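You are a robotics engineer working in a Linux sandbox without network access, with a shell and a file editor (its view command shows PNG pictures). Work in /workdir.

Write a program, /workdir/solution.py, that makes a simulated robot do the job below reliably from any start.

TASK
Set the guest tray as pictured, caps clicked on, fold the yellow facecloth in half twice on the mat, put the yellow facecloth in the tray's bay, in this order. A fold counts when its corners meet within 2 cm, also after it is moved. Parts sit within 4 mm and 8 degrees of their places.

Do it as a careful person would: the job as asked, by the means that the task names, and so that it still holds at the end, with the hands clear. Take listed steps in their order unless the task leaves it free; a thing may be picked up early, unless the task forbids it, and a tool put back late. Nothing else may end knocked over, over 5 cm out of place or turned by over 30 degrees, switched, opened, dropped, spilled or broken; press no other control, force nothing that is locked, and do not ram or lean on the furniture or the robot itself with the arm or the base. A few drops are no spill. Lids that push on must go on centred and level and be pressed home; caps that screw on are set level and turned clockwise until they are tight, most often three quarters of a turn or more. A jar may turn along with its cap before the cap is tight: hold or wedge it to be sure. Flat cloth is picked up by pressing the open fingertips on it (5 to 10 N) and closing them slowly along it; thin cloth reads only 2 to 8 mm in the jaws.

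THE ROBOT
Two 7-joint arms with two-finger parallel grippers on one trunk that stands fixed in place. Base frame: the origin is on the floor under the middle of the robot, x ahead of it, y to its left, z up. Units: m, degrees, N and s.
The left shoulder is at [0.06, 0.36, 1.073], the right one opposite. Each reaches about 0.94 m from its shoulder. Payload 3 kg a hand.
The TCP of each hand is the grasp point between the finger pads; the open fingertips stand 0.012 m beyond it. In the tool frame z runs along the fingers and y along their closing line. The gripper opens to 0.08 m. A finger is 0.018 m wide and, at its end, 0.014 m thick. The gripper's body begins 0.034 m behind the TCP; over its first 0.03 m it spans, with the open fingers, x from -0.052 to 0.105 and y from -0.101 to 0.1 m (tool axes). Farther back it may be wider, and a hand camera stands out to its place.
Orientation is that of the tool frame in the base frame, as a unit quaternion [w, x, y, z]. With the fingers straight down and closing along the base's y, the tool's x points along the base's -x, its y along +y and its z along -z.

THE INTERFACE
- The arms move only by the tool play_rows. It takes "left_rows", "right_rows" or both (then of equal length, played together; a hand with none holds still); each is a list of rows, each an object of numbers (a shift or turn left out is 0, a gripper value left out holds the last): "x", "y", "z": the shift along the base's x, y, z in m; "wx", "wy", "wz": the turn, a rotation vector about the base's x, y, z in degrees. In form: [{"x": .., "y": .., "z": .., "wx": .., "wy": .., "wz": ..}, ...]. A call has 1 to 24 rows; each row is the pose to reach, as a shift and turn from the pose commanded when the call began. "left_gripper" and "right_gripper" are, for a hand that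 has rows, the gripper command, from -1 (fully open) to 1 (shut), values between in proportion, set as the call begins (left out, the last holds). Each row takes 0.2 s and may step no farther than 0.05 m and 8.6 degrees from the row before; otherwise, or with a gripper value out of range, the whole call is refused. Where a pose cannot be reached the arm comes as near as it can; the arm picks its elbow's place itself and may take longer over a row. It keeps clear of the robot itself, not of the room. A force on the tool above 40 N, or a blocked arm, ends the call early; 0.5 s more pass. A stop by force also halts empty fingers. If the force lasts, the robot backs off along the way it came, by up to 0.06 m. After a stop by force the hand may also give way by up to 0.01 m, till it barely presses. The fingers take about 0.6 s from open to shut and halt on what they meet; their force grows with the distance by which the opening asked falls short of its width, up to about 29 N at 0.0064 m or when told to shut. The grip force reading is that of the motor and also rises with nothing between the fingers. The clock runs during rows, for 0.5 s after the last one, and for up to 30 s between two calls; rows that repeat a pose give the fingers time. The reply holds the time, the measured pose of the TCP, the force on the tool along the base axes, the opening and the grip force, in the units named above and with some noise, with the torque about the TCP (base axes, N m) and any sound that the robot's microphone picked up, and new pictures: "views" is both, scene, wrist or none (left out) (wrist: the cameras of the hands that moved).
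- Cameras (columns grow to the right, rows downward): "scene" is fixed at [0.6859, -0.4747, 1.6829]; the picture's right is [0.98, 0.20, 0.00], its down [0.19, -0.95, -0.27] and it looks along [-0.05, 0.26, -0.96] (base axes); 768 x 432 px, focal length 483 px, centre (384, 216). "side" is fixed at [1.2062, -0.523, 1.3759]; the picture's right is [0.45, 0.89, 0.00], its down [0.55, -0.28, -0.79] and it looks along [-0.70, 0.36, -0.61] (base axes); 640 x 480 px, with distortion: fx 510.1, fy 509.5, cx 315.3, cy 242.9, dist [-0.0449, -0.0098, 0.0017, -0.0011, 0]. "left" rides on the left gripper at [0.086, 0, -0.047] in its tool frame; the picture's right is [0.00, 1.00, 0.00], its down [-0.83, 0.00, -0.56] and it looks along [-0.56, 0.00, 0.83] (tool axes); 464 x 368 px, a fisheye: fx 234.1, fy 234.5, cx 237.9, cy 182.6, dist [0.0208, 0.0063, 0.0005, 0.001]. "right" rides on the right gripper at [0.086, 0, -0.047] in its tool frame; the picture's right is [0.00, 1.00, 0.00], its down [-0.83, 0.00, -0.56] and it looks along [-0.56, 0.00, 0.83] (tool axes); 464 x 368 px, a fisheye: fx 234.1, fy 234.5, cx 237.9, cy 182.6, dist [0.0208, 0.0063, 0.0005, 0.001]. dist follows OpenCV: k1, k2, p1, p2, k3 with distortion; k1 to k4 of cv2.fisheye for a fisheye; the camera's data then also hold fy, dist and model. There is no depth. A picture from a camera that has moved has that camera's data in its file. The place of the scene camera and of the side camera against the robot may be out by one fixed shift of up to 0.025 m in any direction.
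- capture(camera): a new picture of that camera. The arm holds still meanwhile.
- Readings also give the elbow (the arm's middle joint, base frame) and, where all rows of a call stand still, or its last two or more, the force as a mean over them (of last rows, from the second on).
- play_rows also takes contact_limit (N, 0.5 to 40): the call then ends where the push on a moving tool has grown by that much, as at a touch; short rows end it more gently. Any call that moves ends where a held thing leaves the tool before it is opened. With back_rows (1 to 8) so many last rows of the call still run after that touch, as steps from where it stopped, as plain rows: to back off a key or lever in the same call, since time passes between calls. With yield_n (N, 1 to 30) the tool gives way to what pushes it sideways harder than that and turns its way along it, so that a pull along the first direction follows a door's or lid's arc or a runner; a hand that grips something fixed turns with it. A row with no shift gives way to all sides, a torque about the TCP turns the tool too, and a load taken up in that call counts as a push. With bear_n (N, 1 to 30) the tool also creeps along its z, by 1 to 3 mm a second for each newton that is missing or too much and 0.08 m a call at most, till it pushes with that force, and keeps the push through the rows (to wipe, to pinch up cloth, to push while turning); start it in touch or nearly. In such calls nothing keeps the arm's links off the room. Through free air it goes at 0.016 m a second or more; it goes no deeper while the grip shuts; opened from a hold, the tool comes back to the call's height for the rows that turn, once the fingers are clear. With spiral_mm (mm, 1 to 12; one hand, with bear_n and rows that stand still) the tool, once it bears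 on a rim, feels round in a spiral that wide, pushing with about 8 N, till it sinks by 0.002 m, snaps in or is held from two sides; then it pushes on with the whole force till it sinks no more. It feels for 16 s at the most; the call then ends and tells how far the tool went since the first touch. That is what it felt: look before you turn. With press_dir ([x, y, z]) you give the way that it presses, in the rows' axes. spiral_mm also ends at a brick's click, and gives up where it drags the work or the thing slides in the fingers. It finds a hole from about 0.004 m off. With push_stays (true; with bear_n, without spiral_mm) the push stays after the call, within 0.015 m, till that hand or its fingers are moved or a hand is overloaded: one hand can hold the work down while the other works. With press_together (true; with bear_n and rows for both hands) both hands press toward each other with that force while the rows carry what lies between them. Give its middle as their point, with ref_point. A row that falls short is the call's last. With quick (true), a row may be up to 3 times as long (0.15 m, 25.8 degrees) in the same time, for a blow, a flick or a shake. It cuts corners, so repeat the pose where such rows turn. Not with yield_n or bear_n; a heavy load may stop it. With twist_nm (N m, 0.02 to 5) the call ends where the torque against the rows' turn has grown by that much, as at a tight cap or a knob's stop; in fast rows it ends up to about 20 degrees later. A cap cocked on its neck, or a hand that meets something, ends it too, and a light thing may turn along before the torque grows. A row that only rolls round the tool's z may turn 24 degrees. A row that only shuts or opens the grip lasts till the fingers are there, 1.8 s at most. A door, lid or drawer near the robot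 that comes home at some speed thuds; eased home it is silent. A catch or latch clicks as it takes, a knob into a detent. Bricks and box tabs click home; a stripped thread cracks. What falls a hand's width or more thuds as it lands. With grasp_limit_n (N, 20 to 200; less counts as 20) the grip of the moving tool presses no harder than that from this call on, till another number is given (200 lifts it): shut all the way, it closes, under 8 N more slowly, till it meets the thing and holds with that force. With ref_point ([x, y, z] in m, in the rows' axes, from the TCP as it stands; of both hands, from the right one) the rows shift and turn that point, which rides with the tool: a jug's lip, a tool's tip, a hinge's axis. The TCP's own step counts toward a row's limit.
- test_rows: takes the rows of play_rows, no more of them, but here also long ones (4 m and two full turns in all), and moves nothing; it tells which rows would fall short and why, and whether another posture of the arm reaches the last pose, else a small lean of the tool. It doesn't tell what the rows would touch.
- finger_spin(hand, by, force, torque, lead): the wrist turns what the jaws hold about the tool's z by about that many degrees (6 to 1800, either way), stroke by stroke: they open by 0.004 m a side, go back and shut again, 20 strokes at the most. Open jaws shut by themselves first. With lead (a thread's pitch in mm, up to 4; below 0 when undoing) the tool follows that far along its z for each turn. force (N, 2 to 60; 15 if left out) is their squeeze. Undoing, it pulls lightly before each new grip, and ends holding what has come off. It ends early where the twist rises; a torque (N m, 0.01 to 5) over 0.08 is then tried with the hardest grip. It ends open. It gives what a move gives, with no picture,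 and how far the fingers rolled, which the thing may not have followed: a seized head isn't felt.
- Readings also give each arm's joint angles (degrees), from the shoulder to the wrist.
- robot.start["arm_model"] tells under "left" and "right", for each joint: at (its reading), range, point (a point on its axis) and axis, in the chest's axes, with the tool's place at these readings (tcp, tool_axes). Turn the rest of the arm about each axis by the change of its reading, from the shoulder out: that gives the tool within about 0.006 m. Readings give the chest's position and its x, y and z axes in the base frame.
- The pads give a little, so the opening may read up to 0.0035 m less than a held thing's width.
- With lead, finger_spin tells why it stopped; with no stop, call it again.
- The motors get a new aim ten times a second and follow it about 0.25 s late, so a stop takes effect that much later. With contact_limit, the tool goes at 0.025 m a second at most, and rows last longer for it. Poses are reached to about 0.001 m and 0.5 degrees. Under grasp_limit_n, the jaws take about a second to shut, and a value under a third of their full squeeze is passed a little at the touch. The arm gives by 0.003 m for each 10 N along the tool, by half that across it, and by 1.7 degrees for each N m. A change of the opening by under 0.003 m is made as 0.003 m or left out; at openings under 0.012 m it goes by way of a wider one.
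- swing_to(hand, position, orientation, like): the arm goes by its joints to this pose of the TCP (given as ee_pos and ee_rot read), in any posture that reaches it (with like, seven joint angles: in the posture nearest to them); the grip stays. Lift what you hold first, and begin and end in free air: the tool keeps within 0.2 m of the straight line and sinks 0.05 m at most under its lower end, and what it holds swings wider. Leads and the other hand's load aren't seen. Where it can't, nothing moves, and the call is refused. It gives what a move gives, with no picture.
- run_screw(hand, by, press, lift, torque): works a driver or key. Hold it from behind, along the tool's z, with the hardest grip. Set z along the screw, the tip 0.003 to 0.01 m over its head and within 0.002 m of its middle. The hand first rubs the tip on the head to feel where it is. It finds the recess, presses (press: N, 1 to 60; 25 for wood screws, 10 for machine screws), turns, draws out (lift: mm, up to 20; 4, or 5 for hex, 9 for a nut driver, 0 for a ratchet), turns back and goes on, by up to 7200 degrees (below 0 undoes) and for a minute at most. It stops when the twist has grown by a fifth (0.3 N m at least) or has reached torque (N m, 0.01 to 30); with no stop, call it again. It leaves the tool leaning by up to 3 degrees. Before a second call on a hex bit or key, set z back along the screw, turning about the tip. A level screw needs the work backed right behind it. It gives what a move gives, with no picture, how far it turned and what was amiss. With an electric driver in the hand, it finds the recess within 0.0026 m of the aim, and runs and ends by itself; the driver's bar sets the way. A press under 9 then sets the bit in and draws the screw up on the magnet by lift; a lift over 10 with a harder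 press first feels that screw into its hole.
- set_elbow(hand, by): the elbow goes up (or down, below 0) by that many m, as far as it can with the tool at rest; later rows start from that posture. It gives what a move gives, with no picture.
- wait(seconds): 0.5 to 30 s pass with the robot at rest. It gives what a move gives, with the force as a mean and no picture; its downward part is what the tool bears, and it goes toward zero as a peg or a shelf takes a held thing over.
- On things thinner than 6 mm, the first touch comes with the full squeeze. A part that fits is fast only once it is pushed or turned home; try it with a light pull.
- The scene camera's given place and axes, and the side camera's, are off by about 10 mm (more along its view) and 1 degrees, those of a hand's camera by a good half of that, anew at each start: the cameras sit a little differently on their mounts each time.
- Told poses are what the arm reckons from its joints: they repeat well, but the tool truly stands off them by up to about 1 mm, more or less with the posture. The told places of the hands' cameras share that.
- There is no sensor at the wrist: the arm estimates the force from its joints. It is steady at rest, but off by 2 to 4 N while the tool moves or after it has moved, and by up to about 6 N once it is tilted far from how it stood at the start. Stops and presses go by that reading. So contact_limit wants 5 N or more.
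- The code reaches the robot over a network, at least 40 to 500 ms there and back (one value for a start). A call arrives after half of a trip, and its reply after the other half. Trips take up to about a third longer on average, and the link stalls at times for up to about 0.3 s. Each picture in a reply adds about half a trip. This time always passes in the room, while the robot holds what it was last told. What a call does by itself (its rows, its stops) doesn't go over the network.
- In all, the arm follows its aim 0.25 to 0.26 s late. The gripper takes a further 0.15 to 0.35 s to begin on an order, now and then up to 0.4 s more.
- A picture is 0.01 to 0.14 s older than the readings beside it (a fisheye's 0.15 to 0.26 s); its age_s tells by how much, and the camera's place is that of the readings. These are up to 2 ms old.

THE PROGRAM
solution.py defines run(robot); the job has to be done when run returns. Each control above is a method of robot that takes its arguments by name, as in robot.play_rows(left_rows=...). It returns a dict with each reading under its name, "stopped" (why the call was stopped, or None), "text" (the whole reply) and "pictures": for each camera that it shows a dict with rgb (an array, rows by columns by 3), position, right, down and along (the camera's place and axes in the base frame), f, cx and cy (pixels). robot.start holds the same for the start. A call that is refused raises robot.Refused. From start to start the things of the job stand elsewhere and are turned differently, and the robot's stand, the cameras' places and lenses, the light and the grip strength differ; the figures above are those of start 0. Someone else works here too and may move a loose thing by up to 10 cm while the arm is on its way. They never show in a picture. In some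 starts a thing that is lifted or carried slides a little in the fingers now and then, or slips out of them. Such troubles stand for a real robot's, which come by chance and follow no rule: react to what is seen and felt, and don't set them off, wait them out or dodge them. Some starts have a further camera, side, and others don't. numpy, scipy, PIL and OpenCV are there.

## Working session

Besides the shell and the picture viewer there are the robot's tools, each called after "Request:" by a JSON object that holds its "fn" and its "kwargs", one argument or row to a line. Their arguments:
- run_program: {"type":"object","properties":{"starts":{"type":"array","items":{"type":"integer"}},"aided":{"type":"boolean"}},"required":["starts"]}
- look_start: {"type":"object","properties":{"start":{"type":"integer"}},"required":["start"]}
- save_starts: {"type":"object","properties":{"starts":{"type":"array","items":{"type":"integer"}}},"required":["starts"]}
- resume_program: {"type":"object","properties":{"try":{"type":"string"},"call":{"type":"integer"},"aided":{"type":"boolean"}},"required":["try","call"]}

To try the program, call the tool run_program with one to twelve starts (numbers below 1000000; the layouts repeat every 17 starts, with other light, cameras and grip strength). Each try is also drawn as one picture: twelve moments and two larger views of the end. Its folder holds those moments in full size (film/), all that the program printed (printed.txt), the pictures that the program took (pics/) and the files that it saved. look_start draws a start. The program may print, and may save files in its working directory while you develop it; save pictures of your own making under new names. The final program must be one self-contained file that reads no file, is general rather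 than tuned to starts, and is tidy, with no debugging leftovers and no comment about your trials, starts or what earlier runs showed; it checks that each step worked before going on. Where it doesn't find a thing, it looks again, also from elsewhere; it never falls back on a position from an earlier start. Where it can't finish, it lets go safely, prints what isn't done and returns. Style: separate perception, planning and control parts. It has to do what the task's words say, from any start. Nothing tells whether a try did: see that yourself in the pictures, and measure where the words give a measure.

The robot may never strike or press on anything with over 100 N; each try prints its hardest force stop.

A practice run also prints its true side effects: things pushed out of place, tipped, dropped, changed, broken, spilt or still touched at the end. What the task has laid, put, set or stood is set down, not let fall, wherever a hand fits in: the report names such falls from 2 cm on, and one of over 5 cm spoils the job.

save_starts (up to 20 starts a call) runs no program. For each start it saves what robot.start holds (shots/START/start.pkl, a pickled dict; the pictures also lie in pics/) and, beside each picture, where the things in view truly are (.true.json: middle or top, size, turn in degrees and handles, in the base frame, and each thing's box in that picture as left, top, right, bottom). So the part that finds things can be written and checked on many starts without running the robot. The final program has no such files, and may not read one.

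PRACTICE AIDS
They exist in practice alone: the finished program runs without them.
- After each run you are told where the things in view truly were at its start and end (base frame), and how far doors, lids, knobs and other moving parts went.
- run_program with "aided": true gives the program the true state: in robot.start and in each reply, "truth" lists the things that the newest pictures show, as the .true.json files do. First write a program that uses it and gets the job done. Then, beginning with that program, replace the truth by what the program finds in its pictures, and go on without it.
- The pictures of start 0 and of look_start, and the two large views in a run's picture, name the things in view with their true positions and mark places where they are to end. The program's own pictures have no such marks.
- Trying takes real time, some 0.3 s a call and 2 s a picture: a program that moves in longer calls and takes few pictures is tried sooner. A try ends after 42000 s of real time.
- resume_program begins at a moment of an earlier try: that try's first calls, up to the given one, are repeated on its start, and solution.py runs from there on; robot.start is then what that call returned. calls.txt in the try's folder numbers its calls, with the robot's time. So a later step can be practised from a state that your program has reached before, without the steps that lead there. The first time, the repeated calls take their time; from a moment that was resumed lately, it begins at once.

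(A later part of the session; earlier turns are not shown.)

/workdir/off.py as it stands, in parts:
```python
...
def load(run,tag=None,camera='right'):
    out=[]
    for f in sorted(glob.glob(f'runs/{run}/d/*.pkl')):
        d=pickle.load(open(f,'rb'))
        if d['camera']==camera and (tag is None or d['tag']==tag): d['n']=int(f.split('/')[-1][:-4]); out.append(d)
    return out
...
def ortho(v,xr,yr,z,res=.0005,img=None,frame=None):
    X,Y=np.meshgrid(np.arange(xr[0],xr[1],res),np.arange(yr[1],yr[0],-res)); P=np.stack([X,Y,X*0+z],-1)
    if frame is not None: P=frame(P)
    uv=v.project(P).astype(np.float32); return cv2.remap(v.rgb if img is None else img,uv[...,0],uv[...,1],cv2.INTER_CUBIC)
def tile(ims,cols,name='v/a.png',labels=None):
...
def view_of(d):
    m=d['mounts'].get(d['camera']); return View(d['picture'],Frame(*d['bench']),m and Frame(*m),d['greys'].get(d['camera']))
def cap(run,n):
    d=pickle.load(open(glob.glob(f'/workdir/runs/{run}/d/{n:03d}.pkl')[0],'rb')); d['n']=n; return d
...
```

```bash
cd /workdir && cat src/e_plan.py src/f_rig.py
```

```text
# ======================================================================================
# Planning: reach, clearance and grasps
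# ======================================================================================

FINGERTIP = 0.012
CAMERA_IN_HAND, CAMERA_ALONG = np.array([0.086, 0.0, -0.047]), np.array([-0.563, 0.0, 0.826])
WRIST_BEHIND, WRIST_ASIDE, WRIST_RADIUS = 0.207, 0.088, 0.07
LEAST_STRETCH, EASY_STRETCH, FULL_STRETCH = 0.38, 0.71, 0.7185
WRIST_TURN = (-100.0, 198.0)
LANE_EDGE = -0.018
BOARD = np.array([[x, BOARD_FOOT + s * np.sin(np.radians(BOARD_LEAN)), s * np.cos(np.radians(BOARD_LEAN))]
                  for x in np.linspace(*BOARD_SPAN, 24) for s in np.linspace(0, BOARD_LENGTH, 33)])


def viewpoint(xy, height, yaw, pitch):
    """The hand pose whose camera looks at a spot on the table from that height."""
    axes = Frame.of_hand(pose((0, 0), 0, yaw, pitch)).axes
    along = axes @ CAMERA_ALONG
    position = np.array([*xy, 0]) + along * height / along[2] - axes @ CAMERA_IN_HAND
    return pose(position, position[2], yaw, pitch)


@dataclass
class Arm:
    """Where an arm can take its hand."""
    shoulder: np.ndarray

    def outward(self, point):
        return heading(point[:2] - self.shoulder[:2])

    def wrist(self, hand_pose):
        hand = Frame.of_hand(hand_pose)
        toward = hand.local(self.shoulder)[:2]
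        return hand([*toward * WRIST_ASIDE / length(toward), -WRIST_BEHIND])

    def stretch(self, hand_pose):
        return length(self.wrist(hand_pose) - self.shoulder)

    def wound(self, hand_pose):
        """The same pose with its yaw in the wrist's range, or None if the wrist cannot turn there."""
        turn = wrap(hand_pose[3] - self.outward(hand_pose), np.mean(WRIST_TURN))
        if not WRIST_TURN[0] <= turn <= WRIST_TURN[1]:
            return None
        return np.array([*hand_pose[:3], self.outward(hand_pose) + turn, *hand_pose[4:]])

    def looking_at(self, xy, height, turn, pitch):
        """A viewpoint with the hand turned by that much from outward, or less if that would cramp the arm."""
        for turn in np.linspace(turn, 0, 10):
            hand_pose = viewpoint(xy, height, self.outward(np.array(xy)) + turn, pitch)
            if self.stretch(hand_pose) > LEAST_STRETCH:
                break
        return self.within_reach(hand_pose)

    def within_reach(self, hand_pose):
        """The pose, drawn in toward the shoulder if the arm is too short for it."""
        inward = pose(-0.005 * direction(self.outward(hand_pose)), 0, 0)
        while self.stretch(hand_pose) > FULL_STRETCH:
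            hand_pose = hand_pose + inward
        return hand_pose


def hand_boxes(opening):
    """The hand as boxes (low corner, high corner) in the tool frame, with y folded over."""
    gap = opening / 2
    return np.array([[[-0.009, gap, -0.004], [0.009, gap + 0.014, FINGERTIP]],
                     [[-0.01, gap, -0.012], [0.01, gap + 0.02, -0.004]],
                     [[-0.01, gap, -0.034], [0.01, gap + 0.027, -0.012]],
                     [[-0.052, 0.0, -0.11], [0.105, 0.101, -0.034]],
                     [[-0.06, 0.0, -0.26], [0.06, 0.06, -0.11]]])


def clearance(arm, hand_pose, opening, points):
    """The gap between the hand or wrist and the nearest of the points; negative where they overlap."""
    if not len(points):
        return np.inf
    local = Frame.of_hand(hand_pose).local(points)
    local[:, 1] = np.abs(local[:, 1])
    boxes = hand_boxes(opening)[:, :, None]
    hand = np.maximum(boxes[:, 0] - local, local - boxes[:, 1]).max(axis=2).min()
    return min(hand, np.linalg.norm(points - arm.wrist(hand_pose), axis=1).min() - WRIST_RADIUS)


def lowest_points(hand_pose):
    """How far the fingertips and the hand's body reach below the TCP."""
    down = -Frame.of_hand(hand_pose).axes[2]
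    boxes = hand_boxes(0.0) * down
    return boxes.max(axis=1).sum(axis=1)[[0, 3]]


def fixtures(scene):
    return np.vstack([BOARD, scene.tray(np.vstack(TRAY_RIMS)), scene.clutter])


def obstacles(scene, without=()):
    parts = [frame(part.shape.skin) for part, frame in scene.frames().items() if part not in without]
    return np.vstack([fixtures(scene), *parts])


@dataclass(frozen=True)
class Grasp:
    """A way to hold a part: the hand's pose in the part's frame, and the jaws' opening and final width.

    A fitting grasp leaves the part free to go into its place in the tray.
    """
    pose: np.ndarray
    opening: float
    width: float
    fitting: bool
    cost: float = 0.0
    skew: float = 0.0

    def on(self, frame):
        return np.array([*frame(self.pose[:3]), frame.yaw + self.pose[3] + self.skew, *self.pose[4:]])

    def held(self):
        """The part's frame in the tool frame."""
        return Frame.of_hand(self.pose).inverse()


GRIP_HEIGHT = {BOTTLE: 0.055, CAP: 0.0165, POT: 0.036, LID: 0.017, DISH: 0.0245, REST: 0.0185, SOAP: 0.0185}


def upright_grasps(shape):
    """Grasps from straight above, as (spot, height, yaw, width, margins of the opening, fitting)."""
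    height = GRIP_HEIGHT[shape]
    if shape.is_round:
        return [((0, 0), height, yaw, 2 * shape.radius, (0.022, 0.012), True) for yaw in range(0, 360, 15)]
    long, short = shape.half
    grasps = []
    for turn in (0, 180):
        grasps.append(((0, 0), height, 90 + turn, 2 * long, (0.016, 0.009), True))
        grasps.append(((0, 0), 0.0155, 90 + turn, 2 * long, (0.016, 0.009), False))
        for x in (0.0, 0.012 - long, long - 0.012):
            grasps.append(((x, 0), 0.0155, turn, 2 * short, (0.022, 0.009), False))
            if shape.hollow:
                grasps += [((0.75 * x, side * (short - 0.0015)), 0.018, turn, 0.003, (0.01,), False) for side in (-1, 1)]
    return grasps


def grasps_of(shape):
    """All grasps of a shape: also leaning ones, which reach farther, and skewed ones, which turn it as they shut."""
    grasps = []
    for spot, height, yaw, width, margins, fitting in upright_grasps(shape):
        for pitch in (0, -15, -25, -35, -45, 15):
            leaning = pose(spot, height, yaw, pitch)
            leaning[2] = max(height, lowest_points(leaning)[0] + 0.0015)
            if leaning[2] < lowest_points(leaning)[1] + 0.004:
                continue
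            cost = abs(pitch) / 15 + 40 * length(spot)
            grasps += [Grasp(leaning, min(width + margin, 0.08), width, fitting and not pitch, cost + 0.7 * k)
                       for k, margin in enumerate(margins)]
            if shape is REST and pitch < 0:
                grasps += [Grasp(leaning, min(width + 0.03, 0.08), width, False, cost + 3, skew) for skew in (-18, 18)]
    return grasps


GRASPS = {shape: grasps_of(shape) for shape in GRIP_HEIGHT}


@dataclass
class Move:
    """Take a part with a grasp and put it at a frame: into its place, or aside."""
    part: Part
    grasp: Grasp
    goal: Frame
    final: bool


class Planner:
    """Chooses grasps, places to put things and routes for one arm."""

    def __init__(self, scene, arm):
        self.scene, self.arm = scene, arm

    def strain(self, hand_pose, opening, points, least=0.0015):
        """The cost of a hand pose: higher when it is tight or stretched, infinite when it will not do."""
        hand_pose = self.arm.wound(hand_pose)
        if hand_pose is None or (stretch := self.arm.stretch(hand_pose)) > FULL_STRETCH:
            return np.inf
        gap = clearance(self.arm, hand_pose, opening, points)
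        if gap < least:
            return np.inf
        turn = abs(hand_pose[3] - self.arm.outward(hand_pose) - 45)
        return 200 * max(0.009 - gap, 0) + 400 * max(stretch - EASY_STRETCH, 0) + turn / 150

    def _best_goal(self, part, grasp, goals, points, least):
        costs = [self.strain(Grasp(grasp.pose, 0, 0, False).on(goal), grasp.width + 0.007, points, least) for goal in goals]
        return min(costs), goals[int(np.argmin(costs))]

    def _picks(self, part, grasps, points):
        """The grasps that can be made where the part stands, the easiest first."""
        costs = [(grasp.cost + self.strain(grasp.on(self.scene.loose[part]), grasp.opening, points), k)
                 for k, grasp in enumerate(grasps)]
        return [(cost, grasps[k]) for cost, k in sorted(costs) if np.isfinite(cost)]

    def into_place(self, part):
        """Moves that take the part straight to its place, the easiest first."""
        points = obstacles(self.scene, [part])
        around_place = obstacles(self.scene, [part, part.base, part.base and part.base.base])
        place = self.scene.place_of(part)
        goals = [place @ Frame.level(0, 0, 0, yaw) for yaw in (range(0, 360, 15) if part.shape.is_round else (0, 180))]
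        moves = []
        for cost, grasp in self._picks(part, [grasp for grasp in GRASPS[part.shape] if grasp.fitting], points)[:6]:
            extra, goal = self._best_goal(part, grasp, goals, around_place, -0.001)
            if np.isfinite(extra):
                moves.append((cost + extra, Move(part, grasp, goal, True)))
        return [move for _, move in sorted(moves, key=lambda entry: entry[0])]

    def free_spots(self, part, keep_out=lambda xy: False):
        """Spots on the table with room all round, the nearest to the part first."""
        points = np.vstack([obstacles(self.scene, [part])[len(BOARD):], self.scene.cloth])[::3, :2]
        spots = [xy for xy in Chart((0.2, TABLE_FRONT + 0.07), (0.5, 0.1), 0.02).xy.reshape(-1, 2)
                 if not self.scene.over_tray(xy, 0.03) and not keep_out(xy)
                 and self.arm.stretch(pose(xy, 0.02, 0)) < EASY_STRETCH - 0.04]
        room = [np.linalg.norm(points - xy, axis=1).min() - part.shape.radius for xy in spots]
        costs = [length(xy - self.scene.loose[part].xy) + 6 * max(0.055 - gap, 0) for xy, gap in zip(spots, room)]
        return [spots[k] for k in np.argsort(costs) if room[k] > 0.012]

    def aside(self, part, keep_out=lambda xy: False):
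        """Moves that put the part on a free spot in easy reach."""
        points = obstacles(self.scene, [part])
        spots = self.free_spots(part, keep_out)[:40:2]
        moves = []
        for _, grasp in self._picks(part, GRASPS[part.shape], points)[:4]:
            yaw = self.scene.loose[part].yaw
            yaws = [yaw + turn for turn in (0, -30, 30)] if part.shape.is_round else [wrap(0, yaw, 180), wrap(90, yaw, 180)]
            for xy in spots:
                cost, goal = self._best_goal(part, grasp, [Frame.level(*xy, 0, yaw) for yaw in yaws], points, 0.006)
                if np.isfinite(cost):
                    moves.append(Move(part, grasp, goal, False))
                    break
        return moves

    def unblock(self, part):
        """Moves that put aside another part which is in the way of taking this one."""
        others = {other: frame(other.shape.skin) for other, frame in self.scene.loose.items() if other is not part}
        choices = []
        for cost, grasp in self._picks(part, GRASPS[part.shape], obstacles(self.scene, self.scene.loose))[:40]:
            hand_pose = grasp.on(self.scene.loose[part])
            blockers = [other for other, skin in others.items() if clearance(self.arm, hand_pose, grasp.opening, skin) < 0.002]
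            choices.append((cost + 4 * len(blockers), blockers))
        near = self.scene.loose[part].xy
        for _, blockers in sorted(choices, key=lambda choice: choice[0]):
            for other in blockers:
                if moves := self.aside(other, lambda xy: length(xy - near) < 0.16 or abs(xy[1] - near[1]) < 0.09):
                    return moves
        return []

    def route(self, start, goal, opening, load=None):
        """A way up, across and down, no higher than the hand and its load (part, frame in the tool) need."""
        part, held = load or (None, None)
        points = np.vstack([obstacles(self.scene, [part]), self.scene.cloth])
        for height in np.arange(max(start[2], goal[2]), 0.5, 0.008):
            first, last = at_height(start, height), at_height(goal, height)
            way = [self.arm.within_reach(step) for step in line(first, last, steps_between(first, last))]
            closely = [step for a, b in zip([first] + way, way) for step in line(a, b, 3)]
            if all(self._passes(step, opening, points, part, held) for step in closely):
                break
        return [first] * bool(height > start[2]) + way + [goal] * bool(height > goal[2])

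    def _passes(self, hand_pose, opening, points, part, held):
        if part is not None:
            skin = Frame.of_hand(hand_pose)(held(part.shape.skin))
            middle = skin[:, :2].mean(0)
            near = np.linalg.norm(points[:, :2] - middle, axis=1) < np.linalg.norm(skin[:, :2] - middle, axis=1).max() + 0.008
            if near.any() and points[near, 2].max() > skin[:, 2].min() - 0.004:
                return False
        return clearance(self.arm, hand_pose, opening, points) > 0.004

    def parking(self, cloth):
        """Where to take a heap with that footprint, and where to leave it clear of the tray's lane."""
        middle = cloth.mean(0)
        yaw = wrap(heading(np.linalg.svd(cloth - middle, full_matrices=False)[2][0]), 0, 180)
        local = Frame.level(*middle, 0, yaw).local(np.column_stack([cloth, 0 * cloth[:, 0]]))
        waist = np.array([0, np.median(local[np.abs(local[:, 0]) < 0.02, 1]), 0])
        parts = np.array([frame.xy for frame in self.scene.loose.values()] + [[1.0, 0.0]])

        def cost(goal):
            xy = goal(local - waist)[:, :2]
            crowding = max(0.05 - np.linalg.norm(xy[:, None] - parts, axis=2).min(), 0)
            return (3 * max(xy[:, 1].max() - LANE_EDGE + 0.02, 0) + 3 * crowding + max(TABLE_FRONT - xy[:, 1].min(), 0)
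                    + max(TABLE_END - xy[:, 0].min(), 0) + 0.1 * length(goal.xy - [-0.02, -0.1]))

        goals = [Frame.level(x, y, 0, turn) for x in np.arange(-0.08, 0.01, 0.01) for y in np.arange(-0.14, -0.07, 0.01)
                 for turn in range(-20, 21, 5)]
        return Frame.level(*middle, 0, yaw) @ Frame.level(*waist, 0), min(goals, key=cost)


# ======================================================================================
# Control: the arms
# ======================================================================================

FULL_OPENING = 0.08
ROWS_PER_CALL = 20


class Rig:
    """Both arms and the cameras, addressed in the bench frame."""

    def __init__(self, robot):
        self.robot = robot
        self.reading = robot.start
        self.bench = Frame.level(0, 0, 0, 0)
        self.mounts, self.greys = {}, {}
        self._aims = {}

    def shoulder(self, side):
        chest = Frame(np.array(self.reading["chest position"]), np.array(self.reading["chest axes"]).T)
        return self.bench.local(chest(self.robot.start["arm_model"][side]["point"][0]))

    def frame(self, side):
        w, x, y, z = self.reading[side + "_ee_rot"]
        axes = Rotation.from_quat([x, y, z, w]).as_matrix()
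        return self.bench.inverse() @ Frame(np.array(self.reading[side + "_ee_pos"]), axes)

    def pose(self, side):
        """The measured pose, its yaw unwound as far as the wrist is."""
        frame = self.frame(side)
        outward = heading(frame.origin - self.shoulder(side))
        return frame.hand_pose(outward - self.reading[side + "_joint angles"][6])

    def width(self, side):
        return self.reading[side + "_gripper_width"]

    def force(self, side):
        return np.array(self.reading[side + "_force"]) @ self.bench.axes

    def look(self, camera):
        picture = self.robot.capture(camera=camera)["pictures"][camera]
        return View(picture, self.bench, self.mounts.get(camera), self.greys.get(camera))

    def _aim(self, side):
        """The frame that the hand was last told to take, in the bench frame."""
        return self.bench.inverse() @ self._aims[side] if side in self._aims else self.frame(side)

    def _rows(self, side, poses):
        rows, first = [], self._aim(side)
        for goal in map(Frame.of_hand, poses):
            turn = Rotation.from_matrix(goal.axes @ first.axes.T).as_rotvec(degrees=True)
            values = [*self.bench.axes @ (goal.origin - first.origin), *self.bench.axes @ turn]
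            rows.append(dict(zip(("x", "y", "z", "wx", "wy", "wz"), map(float, values))))
        return rows

    def _call(self, paths, **arguments):
        """One call of rows; a hand that ends far from its aim is reckoned from where it stands."""
        self.reading = self.robot.play_rows(**{side + "_rows": self._rows(side, path) for side, path in paths.items()}, **arguments)
        stopped = self.reading["stopped"] or ("out of reach" if "out of reach" in self.reading["text"] else None)
        for side, path in paths.items():
            aim = Frame.of_hand(path[-1])
            miss = aim.inverse() @ self.frame(side)
            MISS(side, self.frame(side).origin - aim.origin, np.degrees(Rotation.from_matrix(miss.axes).as_rotvec()))
            self._aims[side] = self.bench @ aim
            if stopped or length(miss.origin) > 0.0025 or Rotation.from_matrix(miss.axes).magnitude() > 0.025:
                del self._aims[side]
        return stopped

    def play(self, paths, openings=None, **options):
        """Run a list of poses for each hand named, one pose a row. Returns why it stopped, or None."""
        count = len(next(iter(paths.values())))
        size = int(np.ceil(count / np.ceil(count / ROWS_PER_CALL)))
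        grips = {side + "_gripper": float(np.clip(1 - 2 * opening / FULL_OPENING, -1, 1)) for side, opening in (openings or {}).items()}
        for first in range(0, count, size):
            if stopped := self._call({side: path[first:first + size] for side, path in paths.items()}, **grips, **options):
                return stopped
        return None

    def move_both(self, routes, openings=None, step=0.04, hold=0, **options):
        """Take each hand named along straight legs through its poses, all in step."""
        now = {side: self.pose(side) for side in routes}
        paths = {side: [] for side in routes}
        for leg in zip(*routes.values()):
            count = max(steps_between(now[side], goal, step) for side, goal in zip(routes, leg))
            for side, goal in zip(routes, leg):
                paths[side] += line(now[side], goal, count)
                now[side] = goal
        return self.play({side: path + [path[-1]] * hold for side, path in paths.items()}, openings, **options)

    def move(self, side, *route, opening=None, **options):
        return self.move_both({side: route}, None if opening is None else {side: opening}, **options)

    def stay(self, sides, rows, opening=None, **options):
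        """Hold the pose for some rows, to work the fingers or to press."""
        openings = None if opening is None else {side: opening for side in sides}
        return self.play({side: [self._aim(side).hand_pose(0)] * rows for side in sides}, openings, **options)

    def grip(self, sides, opening=0.0, **options):
        """Work the fingers and wait until they have come to rest."""
        self.stay(sides, 5, opening, **options)
        for _ in range(3):
            before = [self.width(side) for side in sides]
            if all(abs(width - opening) < 0.002 and opening for width in before):
                break
            self.stay(sides, 1, **options)
            if np.allclose([self.width(side) for side in sides], before, atol=0.0005):
                break

    def heard(self, sound):
        return any(sound in entry for entry in self.reading["text"].splitlines() if entry.startswith("heard"))

    def is_twisted(self, side):
        """Whether the arm has drifted out of its natural, elbow-up posture."""
        joints = self.reading[side + "_joint angles"]
        return abs(joints[2]) > 55 or abs(joints[4]) > 120

    def untwist(self, side):
        """Rise into free air and swing back to the natural posture."""
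        now = self.pose(side)
        self.move(side, at_height(now, max(now[2], 0.2)))
        outward = heading(now[:2] - self.shoulder(side)[:2])
        yaw = wrap(now[3], outward + 50)
        goal = self.bench @ Frame.of_hand(pose(self.shoulder(side)[:2] + 0.55 * direction(outward), 0.25, yaw))
        x, y, z, w = Rotation.from_matrix(goal.axes).as_quat()
        like = [wrap(outward + self.bench.yaw), 10, 0, 120, 0, 50, outward - yaw]
        try:
            self.reading = self.robot.swing_to(hand=side, position=goal.origin.tolist(), orientation=[w, x, y, z], like=like)
            self._aims.pop(side, None)
        except self.robot.Refused as refusal:
            NOTE("refused", refusal)
```

```bash
cd /workdir && cat src/g_worker.py src/h_tray.py exp/tray1.py off.py
```

```text
# ======================================================================================
# Control: getting about the bench
# ======================================================================================

HAND = "right"
LEFT_REST = np.array([0.32, 0.4, 1.1])


def find_mat(rig):
    """Set the rig's bench frame roughly, from the cameras that overlook the table."""
    cameras = ["scene"]
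    for retreat in (0.0, 0.1, 0.1):
        if retreat:
            rig.move_both({side: [rig.pose(side) + [-retreat / 2, outward * retreat, retreat, 0, 0, 0]]
                           for side, outward in (("left", 1), ("right", -1))})
            cameras = list(rig.robot.start["pictures"])
        if bench := find_bench([rig.look(camera) for camera in cameras]):
            rig.bench = bench
            return
    raise Trouble("the mat and the tray were not found")


def rest_left_arm(rig):
    now = rig.pose("left")
    rest = rig.bench.local(LEFT_REST)
    rest = pose(rest, rest[2], heading(rest - rig.shoulder("left")))
    rig.move("left", at_height(now, max(now[2], 0.25)), rest)


def calibrate_hand_camera(rig):
    """Look at the mat from all sides, to learn its exact place and how the camera sits on the hand."""
    rig.move(HAND, at_height(rig.pose(HAND), max(rig.pose(HAND)[2], 0.24)))
    views = []
    for _ in range(3):
        arm, corner = Arm(rig.shoulder(HAND)), MAT_HALF * [1, -1]
        for hand_pose in [arm.looking_at((0, 0), 0.27, -60, -30),
                          *(pose(corner, 0.125, arm.outward(corner) + turn) for turn in (-40, 50, 140)),
                          arm.looking_at((0.06, 0), 0.25, 170, -25), arm.looking_at((0, 0), 0.28, 50, -25)]:
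            height = max(hand_pose[2], rig.pose(HAND)[2])
            rig.move(HAND, at_height(rig.pose(HAND), height), at_height(hand_pose, height), hand_pose, opening=FULL_OPENING, hold=1)
            views.append(rig.look(HAND))
        rig.greys[HAND] = np.median([view.grey for view in views], axis=0)
        for view in views:
            view.grey = rig.greys[HAND]
        rig.bench, rig.mounts[HAND], share = calibrate(views, rig.bench, (45, 30, 20, 12, 6, 3, 2, 2), rig.mounts.get(HAND))
        NOTE("calibrated", share)
        if share > 0.45:
            return
    raise Trouble("the mat's edge was not seen clearly enough to measure by")


class Worker:
    """The right arm at the bench: it travels over what stands there, and looks."""

    def __init__(self, rig):
        self.rig, self.scene = rig, Scene()
        self.arm = Arm(rig.shoulder(HAND))
        self.planner = Planner(self.scene, self.arm)

    @property
    def pose(self):
        return self.rig.pose(HAND)

    def go(self, goal, opening=None, load=None):
        """Travel to a pose in free air. Returns why it stopped, or None."""
        if load is None and self.rig.is_twisted(HAND):
            self.rig.untwist(HAND)
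        wound = self.arm.wound(goal)
        goal = goal if wound is None else wound
        route = self.planner.route(self.pose, goal, max(opening or 0, self.rig.width(HAND)), load)
        return self.rig.move(HAND, *route, opening=opening, hold=1)

    def rise(self, by):
        return self.rig.move(HAND, raised(self.pose, by), step=0.025, hold=1)

    def lower(self, target, limit=8):
        """Go straight down to a pose, or until something is touched. Returns the height left."""
        target = np.array([*target[:3], wrap(target[3], self.pose[3]), *target[4:]])
        if length((target - self.pose)[:2]) > 0.002 or np.abs(target - self.pose)[3:].max() > 1.5:
            self.rig.move(HAND, at_height(target, self.pose[2]), step=0.02)
        self.rig.move(HAND, target, step=0.02, contact_limit=limit)
        return self.pose[2] - target[2]

    def look(self):
        return self.rig.look(HAND)

    def look_down(self, xy, height, turn=170, pitch=-34):
        """A picture of a spot, with the hand turned by that much from the way the arm reaches."""
        hand_pose = self.arm.looking_at(xy, height, turn, pitch)
        if self.scene.tray is None:
            self.rig.move(HAND, hand_pose, hold=1)
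        else:
            self.go(hand_pose, FULL_OPENING)
        return self.look()

    def survey(self, turn=170, y=-0.1):
        """Look over the whole bench for the tray and the parts."""
        views = [self.look_down((x, y), 0.27, turn, -34 if turn > 90 else -15) for x in (0.08, 0.2, 0.33, 0.46)]
        expected = self.scene.tray.xy if self.scene.tray else TRAY_BESIDE_MAT
        if any(self.scene.see_tray(view) for view in sorted(views, key=lambda view: abs(view.frame.xy[0] - expected[0] - 0.085))):
            self.scene.survey(views)
            return True
        return False

    def find(self, parts):
        """Survey the bench until the tray and these parts are seen, from other sides if need be."""
        for turn, y in ((170, -0.1), (10, -0.06), (110, -0.02)):
            if self.survey(turn, y) and all(part in self.scene.loose for part in parts):
                return True
        return False

    def find_tray(self):
        for turn, height in ((60, 0.26), (150, 0.3), (-20, 0.3)):
            middle = self.scene.tray([np.mean(TRAY_ENDS), -0.04, 0])[:2]
            if self.scene.see_tray(self.look_down(middle, height, wrap(turn - self.arm.outward(middle), 50), -20)):
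                return
        raise Trouble("the tray was not found")

    def find_cloth(self):
        for xy, height, turn in (((0, -0.03), 0.34, 60), ((0.08, -0.03), 0.4, 0), ((0.25, -0.05), 0.36, 150)):
            if self.scene.see_cloth(self.look_down(xy, height, turn, -28)):
                return
        raise Trouble("the cloth was not found")


# ======================================================================================
# The job: setting the tray
# ======================================================================================

TRAY_ON_MAT = Frame.level(-0.068, 0.078, MAT_TOP, 0)
HOVER = 0.08
ENTRY = {BOTTLE: 0.018, CAP: 0.012, POT: 0.0105, LID: 0.007, DISH: 0.0055, REST: 0.015, SOAP: 0.004}
SEATED = {BOTTLE: 0.006, CAP: 0.007, POT: 0.004, LID: 0.0035, DISH: 0.002, REST: 0.0105, SOAP: 0.003}
HOME_PRESS = 28


class TraySetter:
    """Slides the tray onto the mat, where all its places are in reach, fills it and slides it back."""

    def __init__(self, worker):
        self.worker, self.rig, self.scene, self.planner = worker, worker.rig, worker.scene, worker.planner
        self.home = None

    def fetch_tray(self):
        if not self.worker.find(KIT) and self.scene.tray is None:
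            raise Trouble("the tray was not found")
        self.park_cloth()
        self.worker.find_tray()
        self.home = self.scene.tray
        self.slide_tray(TRAY_ON_MAT, 0.012)

    def return_tray(self):
        if self.home is not None:
            self.worker.find_tray()
            self.slide_tray(self.home, 0.008)

    def park_cloth(self):
        """Move the heap of cloth to the front of the mat, out of the tray's way."""
        for attempt in range(5):
            self.worker.find_cloth()
            cloth = self.scene.cloth[:, :2]
            in_lane = cloth[cloth[:, 1] > LANE_EDGE]
            NOTE("cloth", len(cloth), len(in_lane), cloth.min(0), cloth.max(0))
            if len(in_lane) < 3:
                return
            if attempt == 0 or len(in_lane) > len(cloth) / 4:
                self.shift_cloth(*self.planner.parking(cloth))
            else:
                tip = in_lane[np.argmax(in_lane[:, 1])]
                spot = cloth[np.linalg.norm(cloth - tip, axis=1) < 0.045].mean(0)
                self.shift_cloth(Frame.level(*spot, 0, 0), Frame.level(spot[0], spot[1] + LANE_EDGE - tip[1] - 0.04, 0, 0))
        raise Trouble("the cloth could not be cleared out of the tray's way")

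    def shift_cloth(self, start, goal):
        self.worker.go(pose(start.xy, 0.09, start.yaw), FULL_OPENING)
        self.worker.lower(pose(start.xy, 0.018, start.yaw), 14)
        self.rig.grip([HAND], 0.006)
        yaw = self.worker.pose[3] + wrap(goal.yaw - start.yaw)
        self.rig.move(HAND, at_height(self.worker.pose, 0.06), pose(goal.xy, 0.06, yaw), step=0.025)
        self.worker.lower(pose(goal.xy, 0.024, yaw))
        self.rig.grip([HAND], 0.07)
        self.worker.rise(0.08)

    def slide_tray(self, goal, tolerance):
        """Draw the tray by its near wall, lifted over the mat's edge, while its far end slides."""
        for _ in range(5):
            error = goal.inverse() @ self.scene.tray
            NOTE("tray error", error.xy, error.yaw)
            if length(error.xy) < tolerance and abs(error.yaw) < 300 * tolerance:
                return
            start, end = (pose(frame([TRAY_ENDS[0], 0, 0]), frame.origin[2] + 0.0205, frame.yaw + 90) for frame in (self.scene.tray, goal))
            self.worker.go(raised(start, 0.04), 0.03)
            if self.worker.lower(start, 10) < 0.003:
                self.rig.grip([HAND])
                if self.rig.width(HAND) > 0.002:
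                    lift = [0, 0, 0.016, 0, 0, 2.7]
                    self.rig.move(HAND, start + lift, step=0.008) or self.rig.move(HAND, end + lift, step=0.02, contact_limit=20)
                    self.rig.move(HAND, pose(self.worker.pose, end[2], self.worker.pose[3]), step=0.006, contact_limit=14)
                    self.scene.expect_tray(self.worker.pose[:2] - TRAY_ENDS[0] * direction(goal.yaw), goal.yaw)
                self.rig.grip([HAND], 0.03)
            self.worker.rise(0.06)
            self.worker.find_tray()
        raise Trouble("the tray could not be slid")

    def set_part(self, part):
        """Bring one part to its place, by way of a free spot if it cannot be held fit for that where it stands."""
        for _ in range(12):
            if part not in self.scene.loose and not self.worker.find([part]):
                raise Trouble(f"the {part.name} was not found")
            moves = self.planner.into_place(part) or self.planner.aside(part) or self.planner.unblock(part)
            if not moves:
                raise Trouble(f"the {part.name} cannot be reached")
            move = moves[0]
            NOTE("move", move.part.name, move.final, move.grasp.pose, move.grasp.opening, move.goal.xy)
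            if (held := self.take(move)) is None:
                continue
            if not move.final:
                self.set_aside(move, held)
            elif self.insert(move, held):
                return
        raise Trouble(f"the {part.name} would not go into its place")

    def take(self, move):
        """Have a close look at a part and grip it. Returns its frame in the tool, or None."""
        part, grasp = move.part, move.grasp
        expected = self.scene.loose[part]
        self.worker.go(raised(grasp.on(expected), HOVER), grasp.opening)
        if not self.scene.see_part(self.worker.look(), part):
            del self.scene.loose[part]
            return None
        CHECK("seen", part, self.scene.loose[part])
        change = expected.inverse() @ self.scene.loose[part]
        if length(change.xy) > 0.008 or (not part.shape.is_round and abs(change.yaw) > 6):
            return None
        target = grasp.on(expected @ Frame.level(*change.origin, 0 if part.shape.is_round else change.yaw))
        if self.worker.lower(target, 10) < 0.002:
            self.rig.grip([HAND])
            if -0.0045 < self.rig.width(HAND) - grasp.width < 0.003 and self.rig.width(HAND) > 0.0008:
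                off = self.rig.frame(HAND).local(target[:3]) * [1, 0, 1]
                return Frame(off, np.eye(3)) @ grasp.held()
            self.rig.grip([HAND], grasp.opening)
        self.worker.rise(HOVER)
        return None

    def hand_for(self, frame, held):
        return (frame @ held.inverse()).hand_pose(self.worker.pose[3])

    def carry(self, move, held, height):
        """Bring the part over its goal. Tells whether it is still in the hand."""
        width = self.rig.width(HAND)
        stopped = self.worker.rise(0.012) or self.worker.go(raised(self.hand_for(move.goal, held), height), load=(move.part, held))
        del self.scene.loose[move.part]
        return not stopped and abs(self.rig.width(HAND) - width) < 0.003 and self.rig.width(HAND) > 0.0008

    def let_go(self, move):
        self.rig.grip([HAND], min(move.grasp.width + 0.007, FULL_OPENING))
        self.worker.rise(HOVER)

    def set_aside(self, move, held):
        if self.carry(move, held, 0.015):
            self.worker.lower(raised(self.hand_for(move.goal, held), -0.002), 7)
            self.scene.loose[move.part] = move.goal
        self.let_go(move)

    def insert(self, move, held):
        """Put a held part into its place and let go. Tells whether it is seen to sit there."""
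        part = move.part
        turn = self.scene.place_of(part).inverse() @ move.goal
        if not self.carry(move, held, ENTRY[part.shape] + 0.025):
            self.let_go(move)
            return False
        for _ in range(3):
            view = self.worker.look()
            NOTE("tray seen", self.scene.see_tray(view, search=False))
            CHECK("tray", None, self.scene.tray)
            if part.shape in (CAP, LID):
                NOTE("base seen", self.scene.see_placed(view, part.base, 0.005))
                CHECK("base", part.base, self.scene.frames()[part.base])
            frame, share = fit_part(view, part, self.rig.frame(HAND) @ held, IN_JAWS)
            CHECK("held", part, self.rig.frame(HAND) @ held)
            CHECK("refit %.2f %s" % (share, np.round(((self.rig.frame(HAND) @ held).inverse() @ frame).origin * 1000, 1)), part, frame)
            target = self.hand_for(self.scene.place_of(part) @ turn, held)
            if self.seat(part, target):
                break
            self.rig.move(HAND, raised(target, ENTRY[part.shape] + 0.025), step=0.02, hold=1)
        self.let_go(move)
        view = self.worker.look()
        self.scene.see_tray(view, search=False)
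        there = self.scene.see_placed(view, part, 0.0045)
        NOTE("placed", part.name, there)
        CHECK("placed", part, self.scene.frames().get(part, self.scene.place_of(part)))
        self.scene.placed.setdefault(part, self.scene.tray.inverse() @ self.scene.place_of(part))
        return True

    def seat(self, part, target):
        """Lower a held part into its holder, feeling for the way in if it meets the rim. Tells whether it went in."""
        self.rig.move(HAND, raised(target, ENTRY[part.shape] + 0.005), step=0.02, hold=1)
        gap = self.worker.lower(raised(target, -0.002), 7) - 0.002
        NOTE("gap", gap)
        if gap > SEATED[part.shape]:
            self.rig.stay([HAND], 3, bear_n=9, spiral_mm=5)
            gap = self.worker.pose[2] - target[2]
            NOTE("gap after spiral", gap)
        if gap > SEATED[part.shape]:
            return False
        if part.shape in (CAP, LID):
            self.rig.stay([HAND], 10, bear_n=HOME_PRESS)
            NOTE("gap after press", self.worker.pose[2] - target[2])
        return True
def run(robot):
    R=Rec(robot); rig=Rig(R); HOOK(R,rig)
    find_mat(rig); rest_left_arm(rig); calibrate_hand_camera(rig)
    w=Worker(rig); t=TraySetter(w)
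    try:
        t.fetch_tray()
        for p in KIT: t.set_part(p)
    except Trouble as e: log('TROUBLE',e); print(e)
    try: t.return_tray()
    except Trouble as e: log("TROUBLE",e); print(e)
"offline helpers"
import glob,pickle,numpy as np,cv2,importlib,sys
import lib; from lib import *
def load(run,tag=None,camera='right'):
    out=[]
    for f in sorted(glob.glob(f'runs/{run}/d/*.pkl')):
        d=pickle.load(open(f,'rb'))
        if d['camera']==camera and (tag is None or d['tag']==tag): d['n']=int(f.split('/')[-1][:-4]); out.append(d)
    return out
def true_bench(k):
    import tr; m=tr.truth(k%17)['mat']; return Frame.level(*m['top'][:2],.74,m['yaw'])
def ortho(v,xr,yr,z,res=.0005,img=None,frame=None):
    X,Y=np.meshgrid(np.arange(xr[0],xr[1],res),np.arange(yr[1],yr[0],-res)); P=np.stack([X,Y,X*0+z],-1)
    if frame is not None: P=frame(P)
    uv=v.project(P).astype(np.float32); return cv2.remap(v.rgb if img is None else img,uv[...,0],uv[...,1],cv2.INTER_CUBIC)
def tile(ims,cols,name='v/a.png',labels=None):
    H=max(i.shape[0] for i in ims); W=max(i.shape[1] for i in ims); out=np.zeros((H*-(-len(ims)//cols),W*cols,3),np.uint8)
    for k,i in enumerate(ims):
        if i.dtype!=np.uint8: i=np.clip(i*255,0,255).astype(np.uint8)
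        if i.ndim==2: i=np.dstack([i]*3)
        i=i.copy()
        if labels: cv2.putText(i,str(labels[k]),(3,12),0,.42,(0,0,0),3); cv2.putText(i,str(labels[k]),(3,12),0,.42,(255,255,0),1)
        out[k//cols*H:k//cols*H+i.shape[0],k%cols*W:k%cols*W+i.shape[1]]=i
    cv2.imwrite(name,out[:,:,::-1])
NAMES={'teal bottle':'shampoo bottle','pink bottle':'lotion bottle','cream bottle':'shower gel bottle','orange bottle':'bath oil bottle','soap':'guest soap'}
def true_parts(k):
    import json; b=true_bench(k); out={}
    for c in('scene','side'):
        T=json.load(open(f'/workdir/shots/{k%17}/pics/000_{c}.true.json'))['things']; caps=[x for x in T if x['name']=='bottle cap']
        for p in KIT:
            if p.shape is CAP: t=[caps[KIT.index(p)-4]] if len(caps)==4 else []
            else: t=[x for x in T if x['name']==NAMES.get(p.name,p.name)]
            if t: out.setdefault(p,Frame.level(*b.local(t[0]['centre'])[:2],0,t[0]['yaw']-b.yaw))
    return out
np.set_printoptions(suppress=True,precision=2,linewidth=200)

def view_of(d):
    m=d['mounts'].get(d['camera']); return View(d['picture'],Frame(*d['bench']),m and Frame(*m),d['greys'].get(d['camera']))
def cap(run,n):
    d=pickle.load(open(glob.glob(f'/workdir/runs/{run}/d/{n:03d}.pkl')[0],'rb')); d['n']=n; return d
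lib.NOTE=lambda *a:None
```

```bash
cd /workdir && ls exp runs | head -90; cat xlib.py; cat tr.py; cat mont.py
```

```text
exp:
collect.py
tray1.py

runs:
002_start0
003_start13
004_start13
005_start12
005_start13
005_start16
005_start9
006_start2
006_start5
007_start10
007_start4
008_start12
009_start12
010_start12
011_start1
011_start13
011_start15
011_start3
011_start8
012_start0
012_start13
012_start3
012_start8
013_start0
013_start1
013_start10
013_start2
013_start3
013_start4
013_start5
013_start6
013_start7
013_start9
import numpy as np, pickle, time
from scipy.spatial.transform import Rotation as Rot
def q2R(q): return Rot.from_quat([q[1],q[2],q[3],q[0]]).as_matrix()
def R2q(R):
    q=Rot.from_matrix(R).as_quat(); return [float(q[3]),float(q[0]),float(q[1]),float(q[2])]
DOWN=np.diag([-1.,1,-1])
def Rz(d): return Rot.from_euler('z',d,degrees=True).as_matrix()
def tool(yaw=0,tilt=0,tdir=None):
    """yaw: about z; tilt: fingers lean toward azimuth tdir"""
    if tdir is None: tdir=yaw
    ax=np.array([np.sin(np.radians(tdir)),-np.cos(np.radians(tdir)),0])
    return Rot.from_rotvec(ax*np.radians(tilt)).as_matrix()@Rz(yaw)@DOWN
def gval(w): return float(np.clip(1-2*w/0.08,-1,1))
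class X:
    def __init__(s,robot):
        s.r=robot; s.last=robot.start; s.cmd={}; s.n=0
        for h in ('left','right'): s.sync(h)
        s.truth={}
        s.note(robot.start)
    def note(s,r):
        s.last=r
        t=r.get('truth')
        if t:
            for x in (t['things'] if isinstance(t,dict) else t): s.truth[x['name']]=x
    def pose(s,h): return np.array(s.last[h+'_ee_pos']),q2R(s.last[h+'_ee_rot'])
    def sync(s,h): s.cmd[h]=s.pose(h)
    def rows(s,h,p,R,n):
        p0,R0=s.cmd[h]; rv=Rot.from_matrix(R@R0.T).as_rotvec(degrees=True); d=p-p0
        return [dict(zip(['x','y','z','wx','wy','wz'],map(float,np.r_[d,rv]*(i+1)/n))) for i in range(n)]
    def go(s,goals,step=0.04,astep=7,grip={},hold=0,**kw):
        goals={h:(np.array(s.cmd[h][0] if p is None else p,float),s.cmd[h][1] if R is None else R) for h,(p,R) in goals.items()}
        while True:
            n=1
            for h,(p,R) in goals.items():
                n=max(n,int(np.ceil(np.linalg.norm(p-s.cmd[h][0])/step)),int(np.ceil(Rot.from_matrix(R@s.cmd[h][1].T).magnitude()*57.3/astep)))
            a=dict(kw); m=min(n,24-hold); ends={}
            for h,(p,R) in goals.items():
                rows=s.rows(h,p,R,n)[:m]
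                e=rows[-1]; ends[h]=(s.cmd[h][0]+[e['x'],e['y'],e['z']],Rot.from_rotvec([e['wx'],e['wy'],e['wz']],degrees=True).as_matrix()@s.cmd[h][1])
                a[h+'_rows']=rows+([rows[-1]]*hold if m==n else [])
                if h in grip: a[h+'_gripper']=gval(grip[h])
            if m<n: a.pop('views',None)
            r=s.r.play_rows(**a); s.note(r)
            for h in goals:
                s.cmd[h]=ends[h]
                if r['stopped'] or 'bear_n' in kw or 'yield_n' in kw or np.linalg.norm(s.pose(h)[0]-ends[h][0])>0.008: s.sync(h)
            if r['stopped'] or m==n: return r
    def move(s,h,p=None,R=None,w=None,**kw):
        return s.go({h:(p,R)},grip={} if w is None else {h:w},**kw)
    def rel(s,h,d,**kw): return s.move(h,s.cmd[h][0]+d,**kw)
    def show(s,h,tag=''):
        r=s.last; log(tag,"t",r['clock'],h,r[h+'_ee_pos'],'F',r[h+'_force'],'w',r[h+'_gripper_width'],'gf',r[h+'_finger_force'],'q',r[h+'_joint angles'],'STOP' if r['stopped'] else '',r['stopped'] or '')
    def cap(s,c,name=None):
        r=s.r.capture(camera=c)
        if 'left_ee_pos' in r: s.note(r)
        if name: pickle.dump(r,open(name+'.pkl','wb'))
        return r
class T:
    "tray frame"
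    def __init__(s,x):
        b=x.truth["tray's bay"]; s.o=np.array(b['top'][:2]+[0.74]); s.yaw=b['yaw']; s.R=Rz(s.yaw)
    def w(s,p): return s.o+s.R@np.array(p,float)
    def l(s,p): return (np.array(p,float)-s.o)@s.R
    def tool(s,yaw=0,tilt=0,tdir=None): return s.R@tool(yaw,tilt,tdir)
def corners(x,t,tag=''):
    c=x.truth['yellow facecloth']; C=np.array([t.l(p) for p in c['own_corners']])
    print(tag,'corners',np.round(C*1000).astype(int).tolist(),'sides',[int(1000*np.linalg.norm(C[i]-C[(i+1)%4])) for i in range(4)],'open',c['lies_open']); return C
import builtins,cv2
def log(*a):
    with open('log.txt','a') as f: builtins.print(*a,file=f)
print=log
from cam import ortho
def top(x,t,h,name,yaw=0):
    "look down on the mat"
    R=t.tool(yaw,-20); cam=t.w([-0.27,-0.08,0.36])-t.R@Rz(yaw)@np.array([0.36*np.tan(np.radians(14)),0,0])
    r=x.move(h,cam-R@np.array([0.086,0,-0.047]),R,w=0.08,hold=2,views='wrist')
    xr=(-.48,-.06);yr=(-.29,.13);res=.001
    im=ortho(r['pictures'][h],t.o,t.yaw,xr,yr,0.75,res).copy()
    C=corners(x,t,name)
    for k,c in enumerate(C): cv2.putText(im,str(k),(int((c[0]-xr[0])/res)-4,int((yr[1]-c[1])/res)+4),0,.45,(255,0,0),1)
    cv2.imwrite(name+'.png',im[:,:,::-1]); pickle.dump((r['pictures'][h],t.o,t.yaw,C),open(name+'.pkl','wb'))
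    return C
def wrap(a,c,per=180): return (a-c+per/2)%per-per/2+c
def pinch(x,t,h,p,yaw,w=0.04):
    R=t.tool(yaw)
    x.move(h,t.w([p[0],p[1],0.1]),R,w=w)
    x.move(h,t.w([p[0],p[1],0.035]))
    x.move(h,t.w([p[0],p[1],0.008]),contact_limit=6)
    x.move(h,w=0.0,bear_n=6,hold=6); log('pinch',h,x.last[h+'_gripper_width'],x.last[h+'_ee_pos'][2])
def both(x,t,pl,pr,Rl=None,Rr=None,**kw): return x.go({'left':(t.w(pl),Rl),'right':(t.w(pr),Rr)},**kw)
def path(x,t,ways,**kw):
    "ways: hand -> list of (p,R) in tray frame; one row each"
    n=len(next(iter(ways.values())))
    for s in range(0,n,24):
        a=dict(kw)
        for h,w in ways.items():
            p0,R0=x.cmd[h]; rows=[]
            for p,R in w[s:s+24]:
                R=R0 if R is None else R
                rows.append(dict(zip(['x','y','z','wx','wy','wz'],map(float,np.r_[t.w(p)-p0,Rot.from_matrix(R@R0.T).as_rotvec(degrees=True)]))))
            a[h+'_rows']=rows; x.cmd[h]=(t.w(p),R)
        r=x.r.play_rows(**a); x.note(r)
        if r['stopped']:
            log('STOP',r['stopped'])
            for h in ways: x.sync(h)
    return r
def pinch2(x,t,P,w=0.03,n=6):
    x.go({h:(t.w([p[0],p[1],0.08]),R) for h,(p,R) in P.items()},grip={h:w for h in P})
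    x.go({h:(t.w([p[0],p[1],0.021]),None) for h,(p,R) in P.items()},step=0.02)
    x.go({h:(None,None) for h in P},bear_n=n,hold=5)
    x.go({h:(None,None) for h in P},bear_n=n,hold=5,grip={h:0 for h in P},views='wrist')
    for h in P: log('pinch',h,x.last[h+'_gripper_width'],np.round(t.l(x.last[h+'_ee_pos'])*1000,1),x.last[h+'_force'])
    corners(x,t,'pinched')
def pinch3(x,t,P,w=0.04,n=8,z=0.022):
    x.go({h:(t.w([p[0],p[1],0.08]),R) for h,(p,R) in P.items()},grip={h:w for h in P})
    x.go({h:(t.w([p[0],p[1],z]),None) for h,(p,R) in P.items()},step=0.02)
    x.go({h:(None,None) for h in P},bear_n=n,hold=7)
    x.go({h:(None,None) for h in P},bear_n=n,hold=7,grip={h:0 for h in P})
    x.go({h:(None,None) for h in P},hold=2,views='wrist')
    for h in P: log('pinch',h,x.last[h+'_gripper_width'],x.last[h+'_finger_force'],np.round(t.l(x.last[h+'_ee_pos'])*1000,1),x.last[h+'_force'])
    corners(x,t,'pinched')
def arc(p0,p1,z0,z1,H,n=22): return [(np.r_[(p0+(p1-p0)*(1-np.cos(u))/2)[:2],z0+(z1-z0)*u/np.pi+H*np.sin(u)],None) for u in np.linspace(0,np.pi,n)]
import pickle,json,numpy as np
def truth(i):
    d={}
    for c in ['scene','side','left','right']:
        try: t=json.load(open(f'shots/{i}/pics/000_{c}.true.json'))['things']
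        except: continue
        cnt={}
        for x in t:
            n=x['name']
            if n=='bottle cap': n='cap%s'%(x['centre'][:2],)
            d.setdefault(n,x)
    return d
if __name__=='__main__':
  for i in range(17):
    d=truth(i)
    b=d["tray's bay"]; m=d['mat']
    a=np.radians(b['yaw']); R=np.array([[np.cos(a),np.sin(a)],[-np.sin(a),np.cos(a)]])
    f=lambda p: np.round(R@(np.array(p[:2])-b['top'][:2])*1000).astype(int).tolist()
    print(i,'bay',b['top'],b['yaw'],b['size'],'mat',m['top'],f(m['top']),m['yaw'],m['size'])
    print('   ',' '.join(f"{n.split()[0][:7] if not n.startswith('cap') else 'cap'}{'-'+n.split()[1][0] if n.startswith('soap') else ''}{f(x['centre'])}" for n,x in d.items() if 'centre' in x).replace(', ',','))
    c=d['yellow facecloth']
    print('    own',[f(p)+[round(p[2]*1000-743)] for p in c['own_corners']],c['lies_open'], 'yaws',[d[k]['yaw'] for k in ['soap dish','soap rest','guest soap']],[d[k]['yaw'] for k in d if 'bottle' in k])
import sys,glob,cv2,numpy as np,os
# usage: mont.py run[_start] pattern[,pattern] cols width
a=sys.argv[1].split('_'); runs=sorted(glob.glob(f'runs/{int(a[0]):03d}_start'+(a[1] if len(a)>1 else '*')))
fs=[]
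for run in runs:
  for p in sys.argv[2].split(','):
    fs+=sorted(glob.glob(f'{run}/pics/{p}.png') or glob.glob(f'{run}/{p}.png') or glob.glob(f'{run}/{p}.jpg'))
cols=int(sys.argv[3]) if len(sys.argv)>3 else 4; W=int(sys.argv[4]) if len(sys.argv)>4 else 380
ims=[]
for f in fs:
    im=cv2.imread(f); s=W/im.shape[1]; im=cv2.resize(im,None,fx=s,fy=s,interpolation=cv2.INTER_AREA if s<1 else cv2.INTER_CUBIC)[:,:W]
    n=f.split('/')[1].split('start')[1]+':'+os.path.basename(f)[:-4]
    cv2.putText(im,n,(4,14),0,.45,(0,0,0),3);cv2.putText(im,n,(4,14),0,.45,(0,255,255),1); ims.append(im)
rows=[]
for i in range(0,len(ims),cols):
    r=ims[i:i+cols]; H=max(x.shape[0] for x in r); row=np.zeros((H,W*cols,3),np.uint8)
    for j,x in enumerate(r): row[:x.shape[0],j*W:j*W+x.shape[1]]=x
    rows.append(row)
cv2.imwrite('v/a.png',np.vstack(rows)); print(len(fs))
```

```bash
cd /workdir && python - <<'E'
from off import *
import json
ims=[];lab=[]
for r in sorted(glob.glob('runs/01[23]_start*')):
    r=r.split('/')[1]
    ds=load(r)
    L=open(f'runs/{r}/log.txt').read().split('\n')
    ns=[int(L[i-1].split()[0][1:]) for i,l in enumerate(L) if l.startswith('> cloth')]
    d=cap(r,ns[-1]); v=view_of(d)
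    ims.append(ortho(v,(-.22,.2),(-.24,.06),.012,.001)); lab.append(r)
t=[x for x in d['truth'] if 'cloth' in x['name']]; print(t)
tile(ims,4,labels=lab)
E
```

```text
Traceback (most recent call last):
  File "<stdin>", line 9, in <module>
IndexError: list index out of range
```

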